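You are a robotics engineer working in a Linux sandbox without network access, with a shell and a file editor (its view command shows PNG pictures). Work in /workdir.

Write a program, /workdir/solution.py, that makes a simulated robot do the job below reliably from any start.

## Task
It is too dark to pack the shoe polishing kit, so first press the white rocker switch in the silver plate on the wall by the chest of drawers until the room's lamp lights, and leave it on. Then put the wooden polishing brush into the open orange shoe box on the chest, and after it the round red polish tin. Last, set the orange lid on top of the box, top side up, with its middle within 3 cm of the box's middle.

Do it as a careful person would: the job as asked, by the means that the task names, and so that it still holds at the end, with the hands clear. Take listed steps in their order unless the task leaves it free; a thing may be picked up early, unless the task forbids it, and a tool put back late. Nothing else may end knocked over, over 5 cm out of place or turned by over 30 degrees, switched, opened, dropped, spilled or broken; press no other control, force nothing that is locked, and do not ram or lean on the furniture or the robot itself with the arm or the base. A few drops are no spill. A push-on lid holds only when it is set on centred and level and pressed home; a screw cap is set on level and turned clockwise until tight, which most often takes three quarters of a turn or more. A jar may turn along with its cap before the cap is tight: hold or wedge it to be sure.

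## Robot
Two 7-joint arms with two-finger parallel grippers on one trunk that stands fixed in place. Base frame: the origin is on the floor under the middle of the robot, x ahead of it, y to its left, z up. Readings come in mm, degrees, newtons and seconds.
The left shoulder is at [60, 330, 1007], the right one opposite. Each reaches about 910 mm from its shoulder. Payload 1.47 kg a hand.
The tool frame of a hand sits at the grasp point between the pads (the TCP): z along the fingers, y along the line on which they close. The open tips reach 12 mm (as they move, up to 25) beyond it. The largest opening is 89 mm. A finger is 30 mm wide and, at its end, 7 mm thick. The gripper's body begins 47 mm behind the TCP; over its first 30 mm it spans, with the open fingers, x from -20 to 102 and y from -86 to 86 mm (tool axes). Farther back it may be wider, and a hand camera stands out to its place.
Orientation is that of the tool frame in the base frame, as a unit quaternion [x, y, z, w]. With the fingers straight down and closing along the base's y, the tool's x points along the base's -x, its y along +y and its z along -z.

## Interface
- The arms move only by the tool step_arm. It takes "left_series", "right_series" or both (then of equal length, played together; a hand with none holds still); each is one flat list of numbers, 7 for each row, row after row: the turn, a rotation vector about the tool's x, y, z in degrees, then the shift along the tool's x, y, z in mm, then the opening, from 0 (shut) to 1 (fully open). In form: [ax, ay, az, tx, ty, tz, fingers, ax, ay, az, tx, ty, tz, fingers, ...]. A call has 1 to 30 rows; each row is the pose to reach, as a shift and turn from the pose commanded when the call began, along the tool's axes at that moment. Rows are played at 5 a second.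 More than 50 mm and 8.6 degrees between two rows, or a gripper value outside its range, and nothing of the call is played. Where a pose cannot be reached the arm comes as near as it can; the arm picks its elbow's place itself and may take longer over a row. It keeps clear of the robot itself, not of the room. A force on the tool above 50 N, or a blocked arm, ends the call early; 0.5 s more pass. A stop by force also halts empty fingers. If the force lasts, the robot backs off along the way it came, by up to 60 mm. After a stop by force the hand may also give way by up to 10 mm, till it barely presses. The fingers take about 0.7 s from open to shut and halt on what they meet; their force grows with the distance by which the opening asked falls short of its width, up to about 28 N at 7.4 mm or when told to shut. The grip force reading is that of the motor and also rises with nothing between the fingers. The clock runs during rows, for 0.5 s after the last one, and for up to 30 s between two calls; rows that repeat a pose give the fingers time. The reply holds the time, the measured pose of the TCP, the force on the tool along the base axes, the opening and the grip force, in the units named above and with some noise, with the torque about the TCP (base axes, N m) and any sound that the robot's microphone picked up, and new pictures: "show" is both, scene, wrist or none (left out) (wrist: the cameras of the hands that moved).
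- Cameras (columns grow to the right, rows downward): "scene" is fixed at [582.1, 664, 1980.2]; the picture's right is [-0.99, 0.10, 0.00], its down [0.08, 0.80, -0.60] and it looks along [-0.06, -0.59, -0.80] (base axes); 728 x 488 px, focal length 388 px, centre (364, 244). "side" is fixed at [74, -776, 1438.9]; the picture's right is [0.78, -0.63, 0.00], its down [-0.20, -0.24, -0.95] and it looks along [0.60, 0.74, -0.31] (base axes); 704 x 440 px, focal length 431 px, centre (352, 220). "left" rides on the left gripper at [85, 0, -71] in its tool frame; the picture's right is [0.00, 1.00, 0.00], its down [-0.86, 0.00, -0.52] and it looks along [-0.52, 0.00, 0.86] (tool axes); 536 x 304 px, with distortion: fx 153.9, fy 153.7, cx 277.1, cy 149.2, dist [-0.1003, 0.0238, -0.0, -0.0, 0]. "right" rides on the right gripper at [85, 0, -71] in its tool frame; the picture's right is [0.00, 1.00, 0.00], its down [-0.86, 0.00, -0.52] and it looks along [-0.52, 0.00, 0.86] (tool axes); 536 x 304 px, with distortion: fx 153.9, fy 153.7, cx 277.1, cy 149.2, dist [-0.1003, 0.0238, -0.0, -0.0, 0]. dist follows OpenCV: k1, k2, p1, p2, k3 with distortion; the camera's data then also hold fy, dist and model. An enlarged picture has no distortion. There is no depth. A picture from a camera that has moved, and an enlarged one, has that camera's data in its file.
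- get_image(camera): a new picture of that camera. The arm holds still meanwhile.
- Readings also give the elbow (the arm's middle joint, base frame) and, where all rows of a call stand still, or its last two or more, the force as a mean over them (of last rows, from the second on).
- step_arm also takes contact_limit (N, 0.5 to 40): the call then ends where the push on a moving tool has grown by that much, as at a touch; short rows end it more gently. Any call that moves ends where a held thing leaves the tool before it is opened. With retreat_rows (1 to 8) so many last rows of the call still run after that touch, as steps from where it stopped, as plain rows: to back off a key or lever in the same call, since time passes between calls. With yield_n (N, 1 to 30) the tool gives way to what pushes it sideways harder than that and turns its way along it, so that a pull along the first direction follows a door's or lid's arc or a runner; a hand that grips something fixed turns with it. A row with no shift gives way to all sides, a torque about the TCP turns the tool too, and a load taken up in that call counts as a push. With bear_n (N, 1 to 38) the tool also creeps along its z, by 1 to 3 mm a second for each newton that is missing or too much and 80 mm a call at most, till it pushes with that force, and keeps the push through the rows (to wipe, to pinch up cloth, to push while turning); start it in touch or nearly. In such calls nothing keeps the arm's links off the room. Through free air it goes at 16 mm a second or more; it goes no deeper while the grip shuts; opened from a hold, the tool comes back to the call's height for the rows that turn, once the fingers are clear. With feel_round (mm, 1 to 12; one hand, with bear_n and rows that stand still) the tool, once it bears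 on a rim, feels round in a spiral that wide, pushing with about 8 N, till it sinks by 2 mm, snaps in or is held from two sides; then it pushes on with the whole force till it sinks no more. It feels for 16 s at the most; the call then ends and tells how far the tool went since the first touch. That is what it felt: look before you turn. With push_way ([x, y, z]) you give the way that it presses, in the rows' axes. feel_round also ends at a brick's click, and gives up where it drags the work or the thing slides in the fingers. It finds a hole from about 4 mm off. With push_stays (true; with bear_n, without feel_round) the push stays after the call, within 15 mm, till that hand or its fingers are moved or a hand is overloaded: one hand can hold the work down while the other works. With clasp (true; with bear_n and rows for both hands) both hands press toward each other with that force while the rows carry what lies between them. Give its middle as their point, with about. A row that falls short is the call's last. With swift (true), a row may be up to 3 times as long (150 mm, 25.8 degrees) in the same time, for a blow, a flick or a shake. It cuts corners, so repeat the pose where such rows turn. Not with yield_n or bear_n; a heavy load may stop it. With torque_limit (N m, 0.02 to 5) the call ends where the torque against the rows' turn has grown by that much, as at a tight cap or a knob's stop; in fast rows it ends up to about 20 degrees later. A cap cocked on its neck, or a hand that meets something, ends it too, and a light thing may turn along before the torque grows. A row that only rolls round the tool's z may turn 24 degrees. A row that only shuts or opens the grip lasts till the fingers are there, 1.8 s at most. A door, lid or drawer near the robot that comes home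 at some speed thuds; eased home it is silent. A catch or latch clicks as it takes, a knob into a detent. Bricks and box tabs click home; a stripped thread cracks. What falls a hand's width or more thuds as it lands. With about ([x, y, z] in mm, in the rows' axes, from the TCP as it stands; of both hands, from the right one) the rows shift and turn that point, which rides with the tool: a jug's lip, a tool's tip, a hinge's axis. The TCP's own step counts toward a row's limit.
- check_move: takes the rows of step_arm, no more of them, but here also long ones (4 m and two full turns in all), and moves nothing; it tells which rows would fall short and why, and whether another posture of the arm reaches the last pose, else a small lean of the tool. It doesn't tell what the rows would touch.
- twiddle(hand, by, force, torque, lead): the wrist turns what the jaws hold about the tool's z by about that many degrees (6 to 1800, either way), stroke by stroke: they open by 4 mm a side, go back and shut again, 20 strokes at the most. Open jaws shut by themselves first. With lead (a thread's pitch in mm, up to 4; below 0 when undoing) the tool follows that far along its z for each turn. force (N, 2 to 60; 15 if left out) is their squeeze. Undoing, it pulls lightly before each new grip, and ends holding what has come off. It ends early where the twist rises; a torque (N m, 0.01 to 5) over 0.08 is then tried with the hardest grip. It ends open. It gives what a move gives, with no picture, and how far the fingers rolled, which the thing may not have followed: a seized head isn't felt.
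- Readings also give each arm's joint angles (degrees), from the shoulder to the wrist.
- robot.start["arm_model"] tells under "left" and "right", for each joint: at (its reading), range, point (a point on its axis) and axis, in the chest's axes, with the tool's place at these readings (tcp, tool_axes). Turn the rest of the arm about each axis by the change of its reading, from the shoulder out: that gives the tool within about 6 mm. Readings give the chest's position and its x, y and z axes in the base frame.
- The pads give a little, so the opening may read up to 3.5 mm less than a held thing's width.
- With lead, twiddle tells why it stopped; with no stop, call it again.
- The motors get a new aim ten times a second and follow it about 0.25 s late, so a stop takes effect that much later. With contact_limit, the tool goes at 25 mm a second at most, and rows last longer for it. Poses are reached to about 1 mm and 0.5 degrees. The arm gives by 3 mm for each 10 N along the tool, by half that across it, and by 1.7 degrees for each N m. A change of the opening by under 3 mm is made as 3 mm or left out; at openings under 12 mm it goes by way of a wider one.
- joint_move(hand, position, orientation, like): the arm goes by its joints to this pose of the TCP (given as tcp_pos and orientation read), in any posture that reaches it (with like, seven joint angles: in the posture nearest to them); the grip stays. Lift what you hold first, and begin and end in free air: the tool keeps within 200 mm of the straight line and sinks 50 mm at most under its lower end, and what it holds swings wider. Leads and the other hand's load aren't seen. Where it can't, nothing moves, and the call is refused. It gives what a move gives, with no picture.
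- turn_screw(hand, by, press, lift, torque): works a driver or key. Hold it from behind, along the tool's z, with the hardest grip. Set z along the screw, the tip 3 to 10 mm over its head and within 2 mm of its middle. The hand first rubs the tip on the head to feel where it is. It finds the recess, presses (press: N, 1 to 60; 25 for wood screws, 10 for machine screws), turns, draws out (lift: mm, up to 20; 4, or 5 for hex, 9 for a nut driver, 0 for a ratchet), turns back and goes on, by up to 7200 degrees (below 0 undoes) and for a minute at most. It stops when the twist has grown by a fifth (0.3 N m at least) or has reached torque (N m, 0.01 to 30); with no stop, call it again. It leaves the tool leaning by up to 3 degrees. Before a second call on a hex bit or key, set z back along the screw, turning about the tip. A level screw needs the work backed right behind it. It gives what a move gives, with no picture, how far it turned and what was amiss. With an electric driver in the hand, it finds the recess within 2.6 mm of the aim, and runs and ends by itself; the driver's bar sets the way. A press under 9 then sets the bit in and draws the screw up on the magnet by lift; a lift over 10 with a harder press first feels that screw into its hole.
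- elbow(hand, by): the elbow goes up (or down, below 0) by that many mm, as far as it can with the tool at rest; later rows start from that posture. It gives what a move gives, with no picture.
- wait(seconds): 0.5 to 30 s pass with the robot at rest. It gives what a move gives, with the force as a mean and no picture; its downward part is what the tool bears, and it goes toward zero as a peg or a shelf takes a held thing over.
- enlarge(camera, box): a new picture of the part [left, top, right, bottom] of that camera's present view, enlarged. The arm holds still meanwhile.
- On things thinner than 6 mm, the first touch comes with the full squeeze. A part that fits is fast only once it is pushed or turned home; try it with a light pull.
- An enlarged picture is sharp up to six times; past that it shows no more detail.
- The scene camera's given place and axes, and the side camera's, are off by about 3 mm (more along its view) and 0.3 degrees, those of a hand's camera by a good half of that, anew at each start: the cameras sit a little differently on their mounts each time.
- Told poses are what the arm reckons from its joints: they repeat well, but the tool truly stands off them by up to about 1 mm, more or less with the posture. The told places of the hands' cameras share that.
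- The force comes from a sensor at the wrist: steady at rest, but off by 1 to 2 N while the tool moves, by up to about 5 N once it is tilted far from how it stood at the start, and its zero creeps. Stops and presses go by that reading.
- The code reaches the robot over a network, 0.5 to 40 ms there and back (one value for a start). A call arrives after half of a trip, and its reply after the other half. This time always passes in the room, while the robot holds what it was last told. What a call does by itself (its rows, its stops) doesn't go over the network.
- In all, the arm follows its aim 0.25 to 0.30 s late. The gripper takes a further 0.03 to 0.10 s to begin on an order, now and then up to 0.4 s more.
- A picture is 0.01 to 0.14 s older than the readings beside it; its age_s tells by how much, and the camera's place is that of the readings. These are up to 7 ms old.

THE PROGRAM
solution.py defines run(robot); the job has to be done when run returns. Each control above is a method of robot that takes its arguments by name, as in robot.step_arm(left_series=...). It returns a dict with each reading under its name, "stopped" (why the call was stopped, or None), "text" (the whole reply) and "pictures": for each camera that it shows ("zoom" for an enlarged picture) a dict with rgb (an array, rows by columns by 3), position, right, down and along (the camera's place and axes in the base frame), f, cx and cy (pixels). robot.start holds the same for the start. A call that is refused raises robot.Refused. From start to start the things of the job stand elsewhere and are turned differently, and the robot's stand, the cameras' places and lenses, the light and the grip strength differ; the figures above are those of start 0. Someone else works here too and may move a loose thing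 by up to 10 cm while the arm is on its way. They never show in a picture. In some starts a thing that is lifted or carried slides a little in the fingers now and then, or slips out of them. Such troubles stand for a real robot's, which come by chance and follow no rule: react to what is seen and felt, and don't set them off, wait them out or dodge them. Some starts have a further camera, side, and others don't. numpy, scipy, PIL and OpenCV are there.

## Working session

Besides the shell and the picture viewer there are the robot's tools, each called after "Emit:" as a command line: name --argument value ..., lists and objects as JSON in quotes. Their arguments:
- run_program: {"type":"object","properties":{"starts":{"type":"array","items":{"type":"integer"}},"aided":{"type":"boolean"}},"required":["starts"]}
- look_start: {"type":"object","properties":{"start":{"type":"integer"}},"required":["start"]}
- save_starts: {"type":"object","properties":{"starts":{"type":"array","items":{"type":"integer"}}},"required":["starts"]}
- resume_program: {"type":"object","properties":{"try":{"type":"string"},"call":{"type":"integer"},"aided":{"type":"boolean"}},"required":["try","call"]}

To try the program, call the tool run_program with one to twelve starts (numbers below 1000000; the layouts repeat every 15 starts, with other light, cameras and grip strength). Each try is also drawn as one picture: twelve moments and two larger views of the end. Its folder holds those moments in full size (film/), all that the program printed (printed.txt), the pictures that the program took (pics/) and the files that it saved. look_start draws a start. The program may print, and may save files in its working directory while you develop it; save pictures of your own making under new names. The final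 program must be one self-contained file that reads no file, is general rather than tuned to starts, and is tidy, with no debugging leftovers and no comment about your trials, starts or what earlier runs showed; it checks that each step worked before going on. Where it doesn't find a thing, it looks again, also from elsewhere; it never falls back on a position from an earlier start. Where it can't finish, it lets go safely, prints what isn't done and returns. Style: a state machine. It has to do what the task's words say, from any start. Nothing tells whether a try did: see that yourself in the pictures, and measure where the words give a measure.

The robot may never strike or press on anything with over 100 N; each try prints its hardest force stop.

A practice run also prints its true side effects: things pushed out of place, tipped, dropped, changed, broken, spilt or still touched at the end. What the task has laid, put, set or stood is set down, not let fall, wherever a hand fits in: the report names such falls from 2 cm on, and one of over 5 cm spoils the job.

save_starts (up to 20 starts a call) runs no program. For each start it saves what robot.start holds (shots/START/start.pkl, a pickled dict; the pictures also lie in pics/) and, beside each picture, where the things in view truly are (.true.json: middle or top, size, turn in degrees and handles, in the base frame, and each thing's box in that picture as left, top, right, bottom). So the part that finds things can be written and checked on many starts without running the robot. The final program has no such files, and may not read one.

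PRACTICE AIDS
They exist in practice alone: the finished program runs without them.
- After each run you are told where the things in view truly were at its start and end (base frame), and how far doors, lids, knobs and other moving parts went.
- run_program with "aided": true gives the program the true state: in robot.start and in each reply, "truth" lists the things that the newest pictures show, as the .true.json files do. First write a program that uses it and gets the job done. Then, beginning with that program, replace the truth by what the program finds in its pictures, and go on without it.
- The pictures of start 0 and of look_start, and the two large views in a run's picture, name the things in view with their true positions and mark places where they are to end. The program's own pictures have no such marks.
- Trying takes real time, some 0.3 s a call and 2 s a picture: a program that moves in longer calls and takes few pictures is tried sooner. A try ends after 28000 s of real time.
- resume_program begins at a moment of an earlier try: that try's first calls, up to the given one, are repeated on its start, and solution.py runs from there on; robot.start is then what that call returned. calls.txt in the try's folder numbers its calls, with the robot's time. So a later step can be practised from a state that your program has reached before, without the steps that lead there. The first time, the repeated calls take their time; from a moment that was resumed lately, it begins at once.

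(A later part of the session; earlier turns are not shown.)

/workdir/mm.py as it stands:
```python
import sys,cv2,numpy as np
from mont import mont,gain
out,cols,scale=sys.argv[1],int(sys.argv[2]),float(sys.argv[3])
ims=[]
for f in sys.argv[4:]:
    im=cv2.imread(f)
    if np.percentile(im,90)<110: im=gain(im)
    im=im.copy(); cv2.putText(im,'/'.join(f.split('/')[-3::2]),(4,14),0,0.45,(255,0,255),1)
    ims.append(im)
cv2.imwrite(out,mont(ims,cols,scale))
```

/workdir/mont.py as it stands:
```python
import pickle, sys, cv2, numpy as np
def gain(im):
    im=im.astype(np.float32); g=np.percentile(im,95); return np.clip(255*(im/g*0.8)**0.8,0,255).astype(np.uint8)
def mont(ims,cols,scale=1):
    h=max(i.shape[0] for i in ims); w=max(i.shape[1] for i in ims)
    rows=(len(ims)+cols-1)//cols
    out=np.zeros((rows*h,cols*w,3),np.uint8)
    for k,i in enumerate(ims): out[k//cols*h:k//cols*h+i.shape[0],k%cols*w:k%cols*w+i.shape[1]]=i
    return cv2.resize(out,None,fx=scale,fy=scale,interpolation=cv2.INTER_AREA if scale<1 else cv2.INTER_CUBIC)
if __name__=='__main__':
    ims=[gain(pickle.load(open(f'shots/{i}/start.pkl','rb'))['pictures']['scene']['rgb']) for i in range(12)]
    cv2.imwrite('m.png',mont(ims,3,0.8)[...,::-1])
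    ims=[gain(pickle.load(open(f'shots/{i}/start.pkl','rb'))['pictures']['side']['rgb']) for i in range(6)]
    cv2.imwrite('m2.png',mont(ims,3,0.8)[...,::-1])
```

Emit:
run_program --starts '[7]' --aided true

```text
start 7: the program ran to its end; ended at 207 s after 151 calls; force stops 0; side effects: none; picture: runs/015_start7/film.png
truly, at the start (base frame, mm): light switch rocker middle [786.0, -330.0, 1243.0], turned to -7.0 degrees (shut -7.0, open 7.0); black polishing brush middle [461.0, -200.0, 878.0], turned -158.0 degrees; shoe box middle [524.0, 30.0, 918.0], turned 180.0 degrees; sealed shoe polish tin middle [636.0, -199.0, 871.0], turned 107.0 degrees; box lid middle [524.0, 320.0, 878.0], turned 90.0 degrees
truly, at the end (base frame, mm): light switch rocker middle [786.0, -330.0, 1243.0], turned to 7.0 degrees (shut -7.0, open 7.0); black polishing brush middle [454.0, 7.0, 882.0], turned -140.0 degrees; shoe box middle [519.0, 21.0, 918.0], turned 180.0 degrees; sealed shoe polish tin middle [580.0, 35.0, 875.0], turned 127.0 degrees; box lid middle [519.0, 21.0, 963.0], turned 0.0 degrees
truly, parts that move: light switch rocker turns from -7 (shut) to 7 (open) degrees: -7 at the start, -7 to 7 on the way, 7 at the end; top chest drawer slides from 0 (shut) to 313 (open) mm: 0 at the start, 0 to 0 on the way, 0 at the end; second chest drawer slides from 0 (shut) to 313 (open) mm: 0 at the start, 0 to 0 on the way, 0 at the end
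   switch [ 783. -329. 1243.] 0.06936650723218918
   switch [ 781. -329. 1244.] 0.05963221192359924
   pressed True 799.2 stopped in row 26 (right hand): the force on the tool changed by as much as was asked; the commanded pose now lies on the row's line, as far along as the tool got click
   sight right chest [582. 102. 430.] 0 0.44 [576.8  96.4 430. ] 0.3 0.57
   sight right box [532.  29. 918.] 0 0.84 [523.   28.1 918. ] 0.2 0.93
   sight left lid [522. 324. 878.] -90 0.89 [522.9 321.1 878. ] -90.0 1.0
   sight right brush [ 464. -199.  879.] 20 0.83 [ 461.8 -201.1  878.5] 22.2 1.0
   sight right tin [ 635. -199.  871.] 0 0.79 [ 635.6 -198.9  871. ] -0.0 1.0
   sight right brush [ 467. -199.  879.] 20 0.91 [ 464.7 -200.3  878.5] 21.9 0.95
   sight left box [529.  29. 918.] 0 0.71 [525.1  27.  918. ] 0.0 0.81
   sight right brush [ 464. -201.  879.] 20 0.94 [ 465.4 -200.4  878.5] 22.0 0.89
   width 45.6
   sight left box [531.  28. 918.] 0 0.65 [525.1  29.8 918. ] 0.1 0.88
   stowed True [-0.3 -0.9  6.5] 45.6
   sight right box [532.  29. 918.] 0 0.83 [523.2  28.2 918. ] 0.2 0.9
   sight left lid [522. 324. 878.] -90 0.89 [522.9 321.  878. ] -90.0 1.0
   sight right tin [ 635. -199.  871.] 0 0.79 [ 635.8 -198.8  871. ] 0.0 1.0
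   sight right tin [ 638. -200.  871.] 0 0.83 [ 637.6 -200.4  871. ] 0.0 1.0
   sight left box [530.  24. 918.] 0 0.8 [524.9  26.5 918. ] 0.0 0.79
   sight right tin [ 640. -198.  871.] 0 0.83 [ 638.6 -200.2  871. ] -0.0 1.0
   width 74.5
   sight left box [531.  27. 918.] 0 0.69 [524.8  29.2 918. ] 0.2 0.89
   stowed True [-0.9  0.4  0.8] 74.5
   sight right box [532.  29. 918.] 0 0.81 [523.  28. 918.] 0.2 0.9
   sight left lid [522. 324. 878.] -90 0.88 [522.8 321.1 878. ] -90.0 1.0
   pinch [-158.  -90.    2.] 60
   width 35.7
   laid True [ 0.2  0.4 -2.6] 35.7 [523.  28. 994.] -154.78167826394449
   sight right lid [518.  23. 994.] 25 0.86 [518.1  21.  994. ] 25.1 0.83
   covered box [523.  28. 918.] 0.21832173605549668 0.0
   carry [519.5  19.9 993.6] 24.8 [-3.3  6.7  0. ] [ 3.1 -5.6 -0.4] 228.9  
   carry [ 520.9   28.6 1004.2] 0.6 [ 0.5  6.8 -0.6] [-0.2 -5.9 -0.4] 228.9  
   carry [515.7  21.  978.4] -0.1 [ 0.7  6.7 -0.2] [-0.4 -6.1 -0.4] 229.1  
   carry [516.2  21.  961.8] -0.1 [ 0.   1.  -0.1] [-0.3 -0.3 -0.2] 228.9 stopped in row 11 (left hand): the force on the tool changed 
   sight right lid [496.  -1. 994.] 0 0.65 [497.7  -7.1 994. ] 0.1 0.5
The kit is packed.
```

```bash
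cd /workdir; ls runs/015_start7/pics/*.png | tail -9; python mm.py m.png 3 1 $(ls runs/015_start7/pics/*.png | tail -9)
```

```text
runs/015_start7/pics/121_zoom.png
runs/015_start7/pics/125_left.png
runs/015_start7/pics/126_zoom.png
runs/015_start7/pics/149_right.png
runs/015_start7/pics/150_zoom.png
runs/015_start7/pics/151_right.png
runs/015_start7/pics/152_zoom.png
runs/015_start7/pics/174_right.png
runs/015_start7/pics/175_zoom.png
```

View /workdir/m.png

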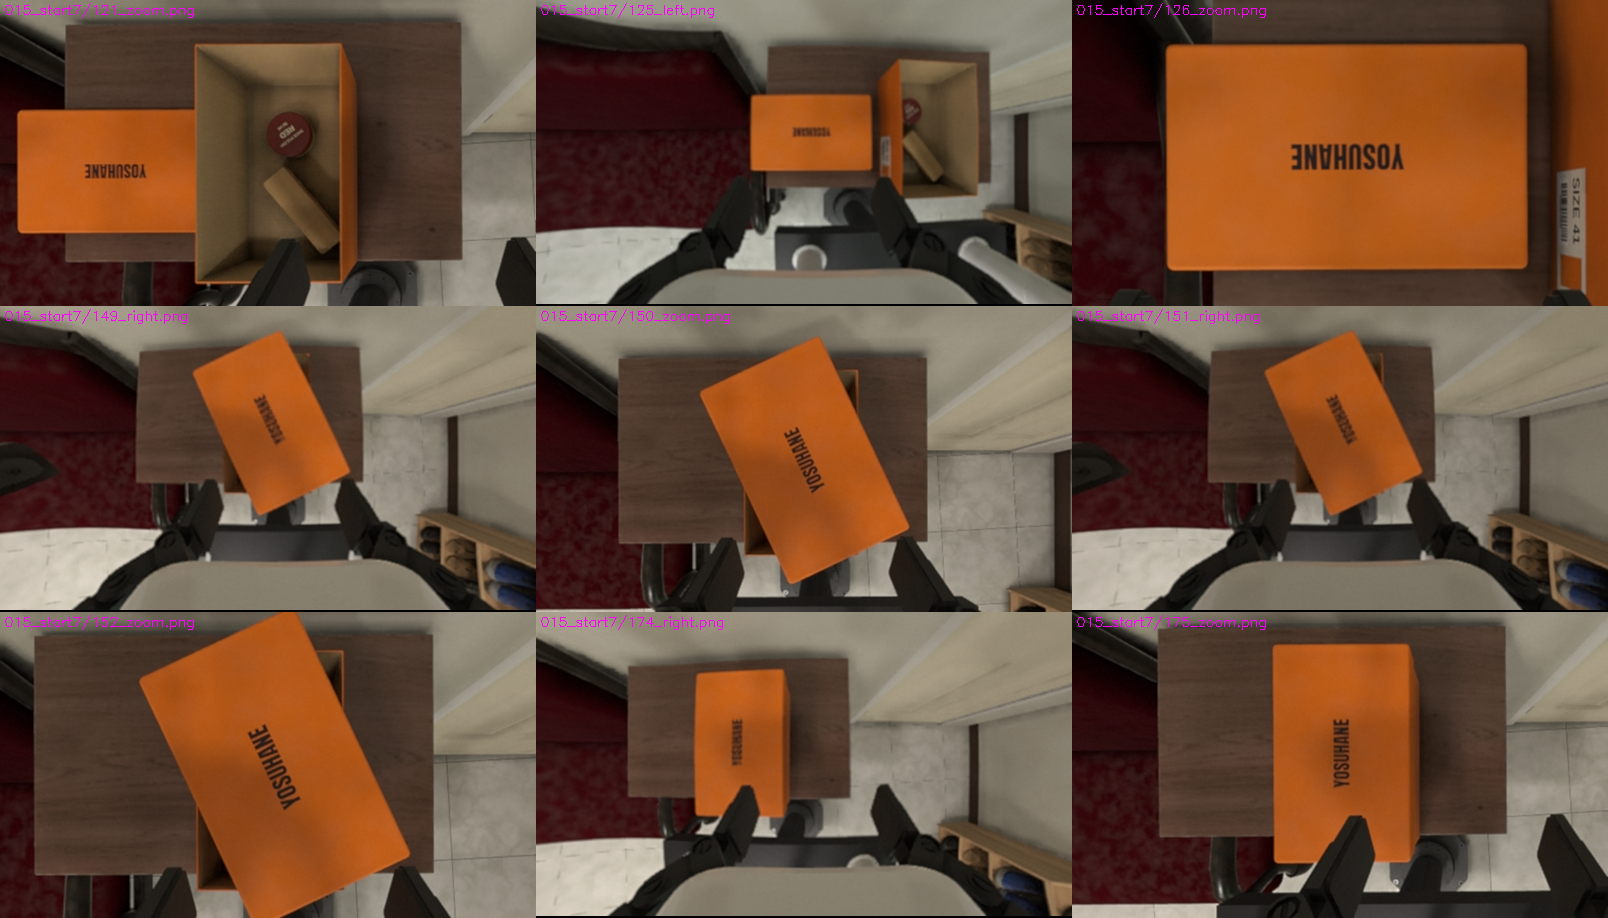

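```bash
cd /workdir && cat build.sh && wc -l src/*.py && cat src/a_head.py src/b_geo.py src/c_things.py
```

```text
#!/bin/sh
cd /workdir/src; cat a_head.py b_geo.py c_things.py d_vision.py e_plan.py f_arms.py g_job.py > ../solution.py; cp ../solution.py ../dev/lib.py; python -m py_compile ../solution.py
   27 src/a_head.py
  152 src/b_geo.py
  122 src/c_things.py
  164 src/d_vision.py
  186 src/e_plan.py
  162 src/f_arms.py
  383 src/g_job.py
 1196 total
"""Switch on the lamp, pack the brush and the tin into the shoe box and close the box with its lid.

Lengths are in mm and angles in degrees, in the robot's base frame. The robot faces the wall.
"""
from dataclasses import dataclass, field, replace
from functools import lru_cache
from itertools import product
from typing import Callable

import cv2
import numpy as np
from scipy.ndimage import gaussian_filter1d
from scipy.optimize import least_squares
from scipy.spatial.transform import Rotation

AHEAD, LEFT, UP = np.eye(3)
HANDS = ("right", "left")
SIDE = {"left": 1.0, "right": -1.0}
OTHER = {"left": "right", "right": "left"}
AMPLE_ROOM = 14.0
LEAST_ROOM = 4.0


class Setback(Exception):
    """A step did not work; the job goes on from a fresh look."""


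# ---------------------------------------------------------------- geometry

def unit(vector):
    return np.asarray(vector, float) / np.linalg.norm(vector)


def wrap(angle, period=360):
    return (angle + period / 2) % period - period / 2


def turned(rotation_vector):
    return Rotation.from_rotvec(rotation_vector, degrees=True).as_matrix()


def azimuth(vector):
    return float(np.degrees(np.arctan2(vector[1], vector[0])))


def heading(angle):
    return np.array([np.cos(np.radians(angle)), np.sin(np.radians(angle)), 0.0])


def attitude(spin, swing_x=0.0, swing_y=0.0):
    """Tool axes: fingers down and camera ahead, then swung toward x and y, then spun about the vertical."""
    return turned(spin * UP) @ turned([swing_y, -swing_x, 0]) @ np.diag([1.0, -1.0, -1.0])


def attitude_angles(axes):
    """The inverse of `attitude`."""
    fingers = axes[:, 2]
    level = max(np.hypot(*fingers[:2]), 1e-9)
    swing = fingers * [1, 1, 0] / level * np.degrees(np.arctan2(level, -fingers[2]))
    spin = azimuth(turned([-swing[1], swing[0], 0]) @ axes[:, 0])
    return np.array([spin, *(swing @ turned(spin * UP))[:2]])


@dataclass(frozen=True, eq=False)
class Pose:
    at: np.ndarray
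    axes: np.ndarray = field(default_factory=lambda: np.eye(3))

    @classmethod
    def level(cls, x, y, z, yaw=0.0):
        return cls(np.array([x, y, z], float), turned(yaw * UP))

    @property
    def yaw(self):
        return azimuth(self.axes[:, 0])

    def place(self, points):
        return np.asarray(points) @ self.axes.T + self.at

    def local(self, points):
        return (points - self.at) @ self.axes

    def inverse(self):
        return Pose(-self.at @ self.axes, self.axes.T)

    def shifted(self, shift):
        return Pose(self.at + shift, self.axes)

    def at_height(self, z):
        return self.shifted((z - self.at[2]) * UP)

    def __matmul__(self, other):
        return Pose(self.place(other.at), self.axes @ other.axes)


@dataclass(frozen=True, eq=False)
class Block:
    """A cuboid whose edges along its own z are rounded by `radius`."""
    pose: Pose
    size: np.ndarray
    radius: float = 0.0

    @classmethod
    def between(cls, *spans):
        spans = np.array(spans, float)
        return cls(Pose(spans.mean(1)), np.abs(spans[:, 1] - spans[:, 0]))

    @property
    def at(self):
        return self.pose.at

    @property
    def top(self):
        return self.at[2] + self.size[2] / 2

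    @property
    def bottom(self):
        return self.at[2] - self.size[2] / 2

    def moved(self, motion):
        return replace(self, pose=motion @ self.pose)

    def distance_from_above(self, points):
        beyond = np.abs(self.pose.local(points)[..., :2]) - self.size[:2] / 2 + self.radius
        x, y = beyond[..., 0], beyond[..., 1]
        return np.hypot(np.maximum(x, 0), np.maximum(y, 0)) + np.minimum(np.maximum(x, y), 0) - self.radius

    def distance(self, points):
        aside = self.distance_from_above(points)
        over = np.abs((points - self.at) @ self.pose.axes[:, 2]) - self.size[2] / 2
        return np.hypot(np.maximum(aside, 0), np.maximum(over, 0)) + np.minimum(np.maximum(aside, over), 0)

    def hides(self, eye, points):
        start = self.pose.local(eye)
        run = self.pose.local(points) - start
        run[np.abs(run) < 1e-6] = 1e-6
        one, other = (-self.size / 2 - start) / run, (self.size / 2 - start) / run
        return np.maximum(np.minimum(one, other).max(-1), 0) < np.minimum(np.maximum(one, other).min(-1), 1)

    def outline(self, step):
        """Points round the top face, with their outward normals."""
        half = self.size[:2] / 2 - self.radius
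        points, normals = [], []
        for quarter in range(4):
            out, along = heading(90 * quarter), heading(90 * quarter + 90)
            depth, extent = half[quarter % 2], half[1 - quarter % 2]
            for offset in np.linspace(-extent, extent, int(np.ceil(2 * extent / step)) + 1):
                points.append(out * (depth + self.radius) + along * offset)
                normals.append(out)
            for angle in np.linspace(0, 90, int(1.6 * self.radius / step) + 2)[1:-1]:
                normals.append(heading(90 * quarter + angle))
                points.append(out * depth + along * extent + normals[-1] * self.radius)
        return self.pose.place(points + UP * self.size[2] / 2), np.array(normals) @ self.pose.axes.T

    def frame_points(self, step=34):
        """Points along all edges, to stand for the block in tests of clearance."""
        ring = self.outline(step)[0]
        corners = self.outline(max(self.size))[0] if self.radius == 0 else ring
        down = -self.pose.axes[:, 2] * self.size[2]
        shares = np.linspace(0, 1, int(np.ceil(self.size[2] / step)) + 1)[1:-1]
        points = np.vstack([ring, ring + down] + [corners + share * down for share in shares])
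        return np.unique(points.round(3), axis=0)


def clearances(points, shifts, blocks):
    """For each level shift of the points, their least distance from upright blocks, up to AMPLE_ROOM."""
    least = np.full(len(shifts), AMPLE_ROOM)
    spread = np.linalg.norm(shifts, axis=1).max()
    for block in blocks:
        near = points[(points[:, 2] < block.top + AMPLE_ROOM) & (block.distance(points) < spread + AMPLE_ROOM)]
        if len(near):
            least = np.minimum(least, block.distance(near + shifts[:, None]).min(1))
    return least


def clearance(points, blocks):
    return float(clearances(points, np.zeros((1, 3)), blocks)[0])


# ---------------------------------------------------------------- the things and the gripper

def ramp(values, zero, one):
    return np.clip((values - zero) / (one - zero), 0, 1)


def orange(warmth, yellowness):
    return ramp(yellowness, 0.4, 0.65) * ramp(warmth, 0.25, 0.45)


def tan(warmth, yellowness):
    return ramp(yellowness - 0.55 * warmth, 0.0, 0.09) * ramp(warmth, 0.05, 0.12) * ramp(warmth, 0.42, 0.3)


def red(warmth, yellowness):
    return ramp(warmth - yellowness, 0.3, 0.55)


def brown(warmth, yellowness):
    return ramp(warmth, 0.08, 0.18) * ramp(warmth, 0.55, 0.4) * ramp(yellowness - 0.55 * warmth, 0.06, -0.01)


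@dataclass(frozen=True)
class Kind:
    """What a thing looks like. Its colour reaches `skirt` down its sides; an open thing has a `rim`."""
    name: str
    size: tuple
    radius: float
    colour: Callable
    skirt: float
    rim: float = 0.0

    def block(self, x, y, top, yaw):
        return Block(Pose.level(x, y, top - self.size[2] / 2, yaw), np.array(self.size, float), self.radius)


BRUSH = Kind("brush", (150, 46, 37), 6, tan, skirt=16)
TIN = Kind("tin", (74, 74, 22), 37, red, skirt=9)
LID = Kind("lid", (319, 199, 36), 0, orange, skirt=36)
BOX = Kind("box", (311, 191, 116), 0, tan, skirt=0, rim=3)
CHEST = Kind("chest", (413, 690, 860), 0, brown, skirt=0)
CARD = 3.0
SEAT_DEPTH = 31.0
LID_SWEEP = 202.0
PLATE_SIZE = (84, 84)
ROCKER_SIZE = (44, 58)

FULL_OPENING = 88.8
CAMERA_MOUNT = Pose(np.array([85.0, 0.0, -71.0]), turned([0, -31.1, 0]) @ turned(90 * UP))


def fingertip(width):
    """How far the fingertips reach beyond the TCP at an opening."""
    return float(np.interp(width, [0, 30, 46, 58, 74, 89], [24.4, 24.8, 23.2, 21.3, 17.4, 12.0]))


def gripper_blocks(width):
    """The hand and the wrist in the tool frame."""
    tip = fingertip(width)
    knuckle_out, knuckle_back = (np.interp(width, [0, 58, 89], run) for run in ([51, 76, 86], [-37, -53, -67]))
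    blocks = [Block.between((-22, 29), (-51, 51), (-100, -47)),
              Block.between((-38, 38), (-55, 55), (-175, -100)),
              Block.between((-57, -33), (-17, 17), (-118, -80)),
              Block.between((29, 73), (-15, 15), (-110, -80)),
              Block.between((73, 111), (-20, 20), (-97, -65)),
              replace(Block.between((-48, 48), (-48, 48), (-295, -175)), radius=48)]
    for side in (1, -1):
        pad = side * width / 2
        blocks += [Block.between((-16, 16), (pad, pad + side * 7), (tip - 11, tip)),
                   Block.between((-16, 16), (pad, pad + side * 13), (tip - 40, tip - 11)),
                   Block.between((-16, 16), (pad, pad + side * 27), (tip - 58, tip - 36)),
                   Block.between((-8, 8), (pad, pad + side * 34), (tip - 68, tip - 53)),
                   Block.between((-8, 8), (pad, side * knuckle_out), (knuckle_back - 12, knuckle_back + 7))]
    return blocks


@lru_cache(maxsize=None)
def gripper_points(width):
    return np.vstack([block.frame_points() for block in gripper_blocks(width)])


def box_walls(box, thickness):
    """The box's four walls, as thick as wanted outward from their inner faces."""
    length, width = box.size[:2] / 2 - CARD
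    height = box.size[2] / 2
    walls = []
    for side in (1, -1):
        walls += [Block.between((side * length, side * (length + thickness)),
                                (-width - thickness, width + thickness), (-height, height)),
                  Block.between((-length, length), (side * width, side * (width + thickness)), (-height, height))]
    return [wall.moved(box.pose) for wall in walls]


@dataclass
class Room:
    """What has been seen of the room so far."""
    wall: float = 5000.0
    things: dict = field(default_factory=dict)

    @property
    def table(self):
        return self.things[CHEST].top if CHEST in self.things else float(CHEST.size[2])

    def in_box(self, block):
        box = self.things[BOX]
        return box.distance_from_above(block.at) < 0 and block.bottom < box.top - 10

    def obstacles(self, without=(), from_inside=False):
        """What a hand has to stay clear of. Work inside the box treats all beyond its walls as solid."""
        blocks = [Block.between((self.wall, self.wall + 500), (-2000, 2000), (0, 2500))]
        for kind, block in self.things.items():
            if kind is CHEST:
                end = block.at[1] + block.size[1] / 2
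                blocks += [replace(block, pose=block.pose.shifted(-10 * UP)),
                           Block.between((self.wall - 100, self.wall), (end + 100, 2000), (0, block.top + 65))]
            elif kind is BOX and from_inside:
                blocks += box_walls(block, 80)
            elif kind not in without:
                blocks.append(block)
        return blocks
```

```bash
cd /workdir && cat src/d_vision.py src/e_plan.py
```

```text
# ---------------------------------------------------------------- vision

class Picture:
    """A calibrated picture, read at points of the room. `blinds` are the robot's parts in its view."""

    def __init__(self, data, blinds=(), cast=None):
        self.eye = np.array(data["position"], float)
        self.axes = np.column_stack([data["right"], data["down"], data["along"]])
        self.focal = np.array([data["f"], data.get("fy", data["f"])])
        self.centre = np.array([data["cx"], data["cy"]]) - 0.5
        self.distortion = data.get("dist", (0.0, 0.0))
        self.rgb = cv2.GaussianBlur(np.asarray(data["rgb"], np.float32), (0, 0), 0.8) + 6
        self.extent = np.array(self.rgb.shape[1::-1])
        self.blinds = list(blinds)
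        self.cast = self._gripper_cast() if cast is None else cast

    def _gripper_cast(self):
        """The colour cast, from the grey body of the gripper at the foot of a hand camera's picture."""
        column = int(self.centre[0])
        return -np.diff(np.log(np.median(self.rgb[-20:, column - 60:column + 60], axis=(0, 1))))

    def pixels(self, points):
        """Where points fall in the picture, and whether they fall within it."""
        local = (points - self.eye) @ self.axes
        plane = local[..., :2] / np.maximum(local[..., 2:], 1e-3)
        square = np.minimum((plane ** 2).sum(-1, keepdims=True), 9)
        pixels = self.centre + self.focal * plane * (
            1 + self.distortion[0] * square + self.distortion[1] * square ** 2)
        return pixels, ((pixels >= 1) & (pixels <= self.extent - 2)).all(-1)

    def read(self, points, blinds=()):
        """The colours at a grid of points, and which of the points are in view."""
        pixels, seen = self.pixels(points)
        for block in self.blinds + list(blinds):
            seen[seen] = ~block.hides(self.eye, points[seen])
        pixels = np.clip(pixels, 0, self.extent).astype(np.float32)
        return cv2.remap(self.rgb, pixels, None, cv2.INTER_LINEAR, borderMode=cv2.BORDER_REPLICATE), seen

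    def likeness(self, kind, colours):
        """How well colours suit a kind of thing, from 0 to 1."""
        chroma = -np.diff(np.log(colours)) - self.cast
        return kind.colour(chroma[..., 0], chroma[..., 1])


def level_grid(low, high, z, step):
    x, y = np.meshgrid(np.arange(low[0], high[0], step), np.arange(low[1], high[1], step), indexing="ij")
    return np.dstack([x, y, np.full_like(x, z)])


def correlate(image, kernel):
    return cv2.filter2D(image.astype(np.float32), -1, kernel.astype(np.float32), borderType=cv2.BORDER_CONSTANT)


def search(picture, kind, top, area, blinds):
    """The best match within `area` of a patch of the thing's colour and shape, and its score up to 1."""
    step = max(3.0, min(kind.size[:2]) / 35)
    band = 12 + 2 * step
    reach = step * np.ceil((np.hypot(*kind.size[:2]) / 2 + band) / step)
    half = np.abs(area.pose.axes[:2, :2]) @ area.size[:2] / 2 + reach
    grid = level_grid(area.at[:2] - half, area.at[:2] + half, top, step)
    colours, seen = picture.read(grid, blinds)
    evidence = (2 * picture.likeness(kind, colours) - 1) * seen
    allowed = area.distance_from_above(grid) < 0
    offsets = level_grid((-reach, -reach), (reach + step / 2, reach + step / 2), top, step)
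    best_score, best = -1.0, None
    for yaw in [0] if 2 * kind.radius == kind.size[0] else range(-90, 90, 5):
        distance = kind.block(0, 0, top, yaw).distance_from_above(offsets) + kind.rim
        inside, around = distance < 0, (distance > 0) & (distance < band)
        margin = inside & (distance > -band)
        kernel = (inside / inside.sum() + margin / margin.sum() - 2 * around / around.sum()) / 4
        score = np.where(allowed, correlate(evidence, kernel), -1)
        peak = np.unravel_index(score.argmax(), score.shape)
        if score[peak] > best_score:
            best_score, best = float(score[peak]), kind.block(*grid[peak], yaw)
    return best, best_score


def edge_points(picture, kind, block, span, blinds):
    """The thing's edges up to `span` from its outline, their depth under its top, and the number tried."""
    points, normals = block.outline(max(3.0, block.size[1] / 25))
    drop = kind.skirt * (((picture.eye - points) * normals).sum(-1) > 0)
    points = points - kind.rim / 2 * normals - drop[:, None] * UP
    distance = np.linalg.norm(block.at + UP * block.size[2] / 2 - picture.eye)
    step = max(0.3, 0.5 * distance / picture.focal[0])
    offsets = np.arange(-span - 5 * step, span + 5 * step, step)
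    colours, seen = picture.read(points[:, None] + offsets[:, None] * normals[:, None], blinds)

    likeness = gaussian_filter1d(picture.likeness(kind, colours), 1.5, axis=1)
    fall = np.pad(likeness[:, :-8] - likeness[:, 8:], ((0, 0), (4, 4)))
    if kind.rim:
        sharpness = -gaussian_filter1d(colours[..., 0] - colours[..., 1], 1.5, axis=1, order=2)
    else:
        sharpness = np.linalg.norm(gaussian_filter1d(colours, 1.0, axis=1, order=1), axis=-1)
    peak = (sharpness * ramp(fall, 0.1, 0.5) * (1 - 0.3 * np.abs(offsets) / span)).argmax(1)
    rows = np.arange(len(points))
    near = np.abs(np.arange(len(offsets)) - peak[:, None]) <= 3
    weight = np.maximum(sharpness - 0.6 * sharpness[rows, peak][:, None], 0) * near + 1e-9
    found = points + normals * ((weight * offsets).sum(1) / weight.sum(1))[:, None]
    tried = seen.all(1)
    good = tried & (fall[rows, peak] > 0.2)
    return found[good], drop[good], int(tried.sum())


def refine(pictures, kind, block, blinds, free_height=False, spans=(16, 8, 5)):
    """Fit a thing's outline to its edges. Gives the block and the share of the visible outline that agrees."""
    agreement = 0.0
    for span in spans:
        edges = [edge_points(picture, kind, block, span, blinds) for picture in pictures]
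        points, drop = (np.concatenate([edge[part] for edge in edges]) for part in (0, 1))
        if len(points) < 12:
            return block, 0.0
        eyes = np.concatenate([np.tile(picture.eye, (len(edge[0]), 1)) for picture, edge in zip(pictures, edges)])
        rays = (points - eyes) / (points - eyes)[:, 2:]
        start = np.array([*block.at[:2], block.top, block.pose.yaw])
        stiffness = np.array([0.02, 0.02, 0.02 if free_height else 100, 0.02])

        def misfit(change):
            values = start + change
            hits = eyes + rays * (values[2] - drop - eyes[:, 2])[:, None]
            return np.r_[kind.block(*values).distance_from_above(hits) + kind.rim / 2, stiffness * change]

        fit = least_squares(misfit, np.zeros(4), loss="cauchy", f_scale=span / 5)
        block = kind.block(*(start + fit.x))
        agreement = (np.abs(fit.fun[:-4]) < 3).sum() / sum(edge[2] for edge in edges)
    return block, float(agreement)


def rocker_scores(picture, grid, step):
    """For each point of a grid on the wall, the contrast of a plate and a rocker on a plain ground there."""
    colours, seen = picture.read(grid)
    brightness = cv2.GaussianBlur(np.log(colours.mean(-1)), (0, 0), 1.0)
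    hidden = cv2.dilate((~seen).astype(np.float32), np.ones((5, 5), np.uint8))
    logs, busy = [], 0.02 * hidden
    for axis in (0, 1):
        along = 1 if axis == 0 else -1
        slope = np.abs(cv2.blur(np.gradient(brightness, axis=axis), (5, 1)[::along])) * (1 - hidden)
        busy = busy + slope
        for size in (PLATE_SIZE, ROCKER_SIZE):
            lines = np.log(cv2.blur(slope, (int(0.4 * size[1 - axis] / step) * 2 + 1, 1)[::along]) + 1e-4)
            logs += [np.roll(lines, side * round(size[axis] / 2 / step), axis) for side in (1, -1)]
    inner, outer = (int(half / step) * 2 + 1 for half in (54, 70))
    around = cv2.blur(busy, (outer, outer)) * outer ** 2 - cv2.blur(busy, (inner, inner)) * inner ** 2
    return np.exp(np.mean(logs, axis=0)) - around / (outer ** 2 - inner ** 2)


def find_rocker(pictures, windows):
    """The rocker's middle and its score. Each window is the wall's x with the least and the greatest (y, z)."""
    best_score, best = -np.inf, None
    for x, low, high in windows:
        step = float(np.clip(min((x - picture.eye[0]) / picture.focal[0] for picture in pictures), 0.7, 3.0))
        grid = np.roll(level_grid(low, high, x, step), 1, axis=-1)
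        score = np.mean([rocker_scores(picture, grid, step) for picture in pictures], axis=0)
        peak = np.unravel_index(score.argmax(), score.shape)
        if score[peak] > best_score:
            best_score, best = float(score[peak]), grid[peak]
    return best, best_score


def windows_along(eye, point, shifts):
    """Small windows for `find_rocker` along a line of sight."""
    middles = [point + (point - eye) * shift / (point - eye)[0] for shift in shifts]
    return [(middle[0], middle[1:] - 95, middle[1:] + 95) for middle in middles]


# ---------------------------------------------------------------- planning

def shoulder(hand):
    return np.array([60.0, 330.0 * SIDE[hand], 1007.0])


def arm_azimuth(hand, pose):
    return azimuth(pose.place([0, 0, -247]) - shoulder(hand))


def twist(hand, pose):
    """About how far the last joint is turned from its middle."""
    return wrap(attitude_angles(pose.axes)[0] - arm_azimuth(hand, pose))


def ease(hand, pose):
    """How well a pose suits an arm: 0 at best, and minus infinity out of its reach."""
    wrist = pose.place([0, 0, -247]) - shoulder(hand)
    across = np.linalg.norm(np.cross(wrist, pose.axes[:, 2]))
    stretch = np.hypot(wrist @ pose.axes[:, 2], across - 76)
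    turn = abs(twist(hand, pose))
    if not 215 < stretch < 636 or turn > 155:
        return -np.inf
    return -0.1 * (max(0, stretch - 600) + max(0, 260 - stretch) + max(0, turn - 110)) - 0.01 * turn


def worth(free):
    """The merit of a clearance: the first millimetres count most."""
    return free * (2 - free / AMPLE_ROOM)


@dataclass(frozen=True)
class Plan:
    """A pose for one hand with the opening that goes with it, and the pose from which it is approached."""
    hand: str
    pose: Pose
    approach: Pose
    width: float
    merit: float


def best_first(plans):
    return sorted((plan for plan in plans if np.isfinite(plan.merit)), key=lambda plan: -plan.merit)


def over_rim(room, pose, bottom):
    """The pose raised until what has its foot at `bottom` passes over the box."""
    return pose.shifted((room.things[BOX].top + 25 - bottom) * UP)


def grasps(room, kind, hand, pitch):
    """Ways to take the brush or the tin across its width, with the tool pitched about its closing line."""
    thing = room.things[kind]
    obstacles = room.obstacles(without=[kind], from_inside=room.in_box(thing))
    pad = np.array([0, 0, fingertip(thing.size[1]) - 8])
    if kind is TIN:
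        gap, choices = 4, product(range(0, 360, 15), (0, 7, -7), [0], [FULL_OPENING])
    else:
        spins = (thing.pose.yaw, thing.pose.yaw + 180)
        gap, choices = 8, product(spins, range(-21, 22, 7), range(-30, 31, 15), (72, 62))
    plans = []
    for spin, roll, slide, opening in choices:
        axes = attitude(spin) @ turned([roll, 0, 0]) @ turned([0, pitch, 0])
        height = thing.bottom + gap + np.abs(axes[2]) @ [16, thing.size[1] / 2 + 7, 8]
        pose = Pose(thing.pose.place([slide, 0, 0]) - axes @ pad, axes).at_height(height - axes[2] @ pad)
        approach = over_rim(room, pose, thing.bottom)
        comfort = min(ease(hand, pose), ease(hand, approach))
        if np.isfinite(comfort):
            free = clearance(pose.place(gripper_points(opening)), obstacles)
            if free >= LEAST_ROOM:
                style = 0.2 * (opening - thing.size[1]) - 0.08 * abs(pitch) - 0.4 * abs(roll) - 0.12 * abs(slide)
                plans.append(Plan(hand, pose, approach, opening, worth(free) + comfort + style))
    return best_first(plans)


def berths(room, kind, hand, hold):
    """Ways to stand a thing on the box's floor; `hold` is the tool's pose in the thing's frame."""
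    box = room.things[BOX]
    obstacles = room.obstacles(without=[kind], from_inside=True)
    opening = min(kind.size[1] + 12, FULL_OPENING)
    thing = kind.block(0, 0, kind.size[2] / 2, 0)
    points = np.vstack([hold.place(gripper_points(opening)), thing.frame_points()])
    spots = level_grid((-108, -45), (111, 46), 0, 9).reshape(-1, 3)
    shifts = spots @ box.pose.axes.T
    leaves_room = 0.05 * np.abs(spots[:, 0]) if kind is BRUSH else 0
    plans = []
    for yaw in range(0, 360, 10):
        middle = Pose.level(*box.at[:2], box.bottom + CARD + kind.size[2] / 2, box.pose.yaw + yaw)
        if abs(twist(hand, middle @ hold)) > 165:
            continue
        free = clearances(middle.place(points), shifts, obstacles)
        merits = np.where(free >= LEAST_ROOM, free + leaves_room, -np.inf)
        for spot in np.argsort(-merits)[:min(12, np.isfinite(merits).sum())]:
            pose = (middle @ hold).shifted(shifts[spot])
            approach = over_rim(room, pose, box.bottom)
            plans.append(Plan(hand, pose, approach, opening,
                              merits[spot] + min(ease(hand, pose), ease(hand, approach))))
    return best_first(plans)


def packing_plans(room, kind, hand):
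    """Grasps, ranked together with the best place in the box that each allows."""
    plans = []
    for pitch in range(-40, 41, 10):
        for grasp in grasps(room, kind, hand, pitch)[:1]:
            for berth in berths(room, kind, hand, room.things[kind].pose.inverse() @ grasp.pose)[:1]:
                plans.append(replace(grasp, merit=grasp.merit + berth.merit))
    return best_first(plans)


def back_off(pose, lid):
    """The pose drawn straight back until the fingers are off the lid."""
    tips = np.array([[16, 0, 25], [-16, 0, 25]])
    for distance in range(30, 200, 10):
        away = pose.shifted(-distance * pose.axes[:, 2])
        if lid.distance_from_above(away.place(tips)).min() > 15:
            break
    return away


def pinches(room):
    """Ways to take the lid by an end that has free air under it, with one finger above and one below."""
    lid = room.things[LID]
    obstacles = room.obstacles()
    pad = level_grid((-15, 0), (16, 25), 0, 5).reshape(-1, 3)[:, [0, 2, 1]]
    opening = 66
    plans = []
    for end, slant, aside, depth in product((1, -1), range(-60, 61, 10), range(-90, 91, 15), (-4, 2, 8, 14)):
        direction = lid.pose.yaw + 90 + 90 * end + slant
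        axes = attitude(direction + 90, 0, -90)
        pose = Pose(lid.pose.place([end * (lid.size[0] / 2 - depth), aside, 0]) + 2 * UP, axes)
        cover = (lid.distance_from_above(pose.place(pad)) < 0).mean()
        approach = back_off(pose, lid)
        comfort = min(ease("left", pose), ease("left", approach))
        if cover >= 0.6 and np.isfinite(comfort):
            free = min(clearance(place.place(gripper_points(opening)), obstacles) for place in (pose, approach))
            if free >= LEAST_ROOM + 2:
                plans.append(Plan("left", pose, approach, opening, min(free, 11) + comfort + 12 * cover))
    return best_first(plans)


def rests(room, hold):
    """Ways to lay the pinched lid askew on the box's rim, from where two hands can take it over."""
    box = room.things[BOX]
    obstacles = room.obstacles(without=[LID, BOX])
    plans = []
    for skew, nearer, flip in product(range(25, 156, 5), (0, 15, 30, 45), (0, 180)):
        lid = LID.block(box.at[0] - nearer, box.at[1], box.top + LID.size[2], box.pose.yaw + skew + flip)
        pose = lid.pose @ hold
        comfort = min(ease("left", pose), ease("left", back_off(pose, lid)))
        if np.isfinite(comfort) and room.wall - lid.at[0] > LID_SWEEP:
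            free = min(clearance(place.place(gripper_points(66)), obstacles + [box])
                       for place in (pose, back_off(pose, lid)))
            if free >= LEAST_ROOM + 4:
                handover = max(clasp(box, lid)[1], -12)
                merit = free + comfort + handover - 0.1 * abs(wrap(skew, 180)) - 0.04 * nearer
                plans.append(Plan("left", pose, pose.shifted(22 * UP), 66, merit))
    return best_first(plans)


def lid_plans(room):
    """Pinches, ranked together with the best rest on the box that each allows."""
    plans, slants = [], set()
    for pinch in pinches(room):
        if round(pinch.pose.yaw) not in slants:
            slants.add(round(pinch.pose.yaw))
            places = rests(room, room.things[LID].pose.inverse() @ pinch.pose)
            if places:
                plans.append(replace(pinch, merit=pinch.merit + places[0].merit))
    return best_first(plans)


def clasp(box, lid):
    """The poses of both hands against the lid's long sides, and how well they suit the turn onto the box."""
    skew = wrap(lid.pose.yaw - box.pose.yaw, 180)
    askew = Pose.level(*lid.at, wrap(box.pose.yaw, 180) + skew)
    square = Pose.level(*box.at[:2], lid.at[2], wrap(box.pose.yaw, 180))
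    options = []
    for spin in (90, -90):
        holds = {hand: Pose(SIDE[hand] * (LID.size[1] / 2 + 16) * LEFT, attitude(spin)) for hand in HANDS}
        comfort = min(ease(hand, (frame @ holds[hand]).shifted(rise * UP))
                      for hand in HANDS for frame, rise in ((askew, 55), (square, 55), (square, -31)))
        options.append(({hand: askew @ holds[hand] for hand in HANDS}, comfort))
    return max(options, key=lambda option: option[1])
```

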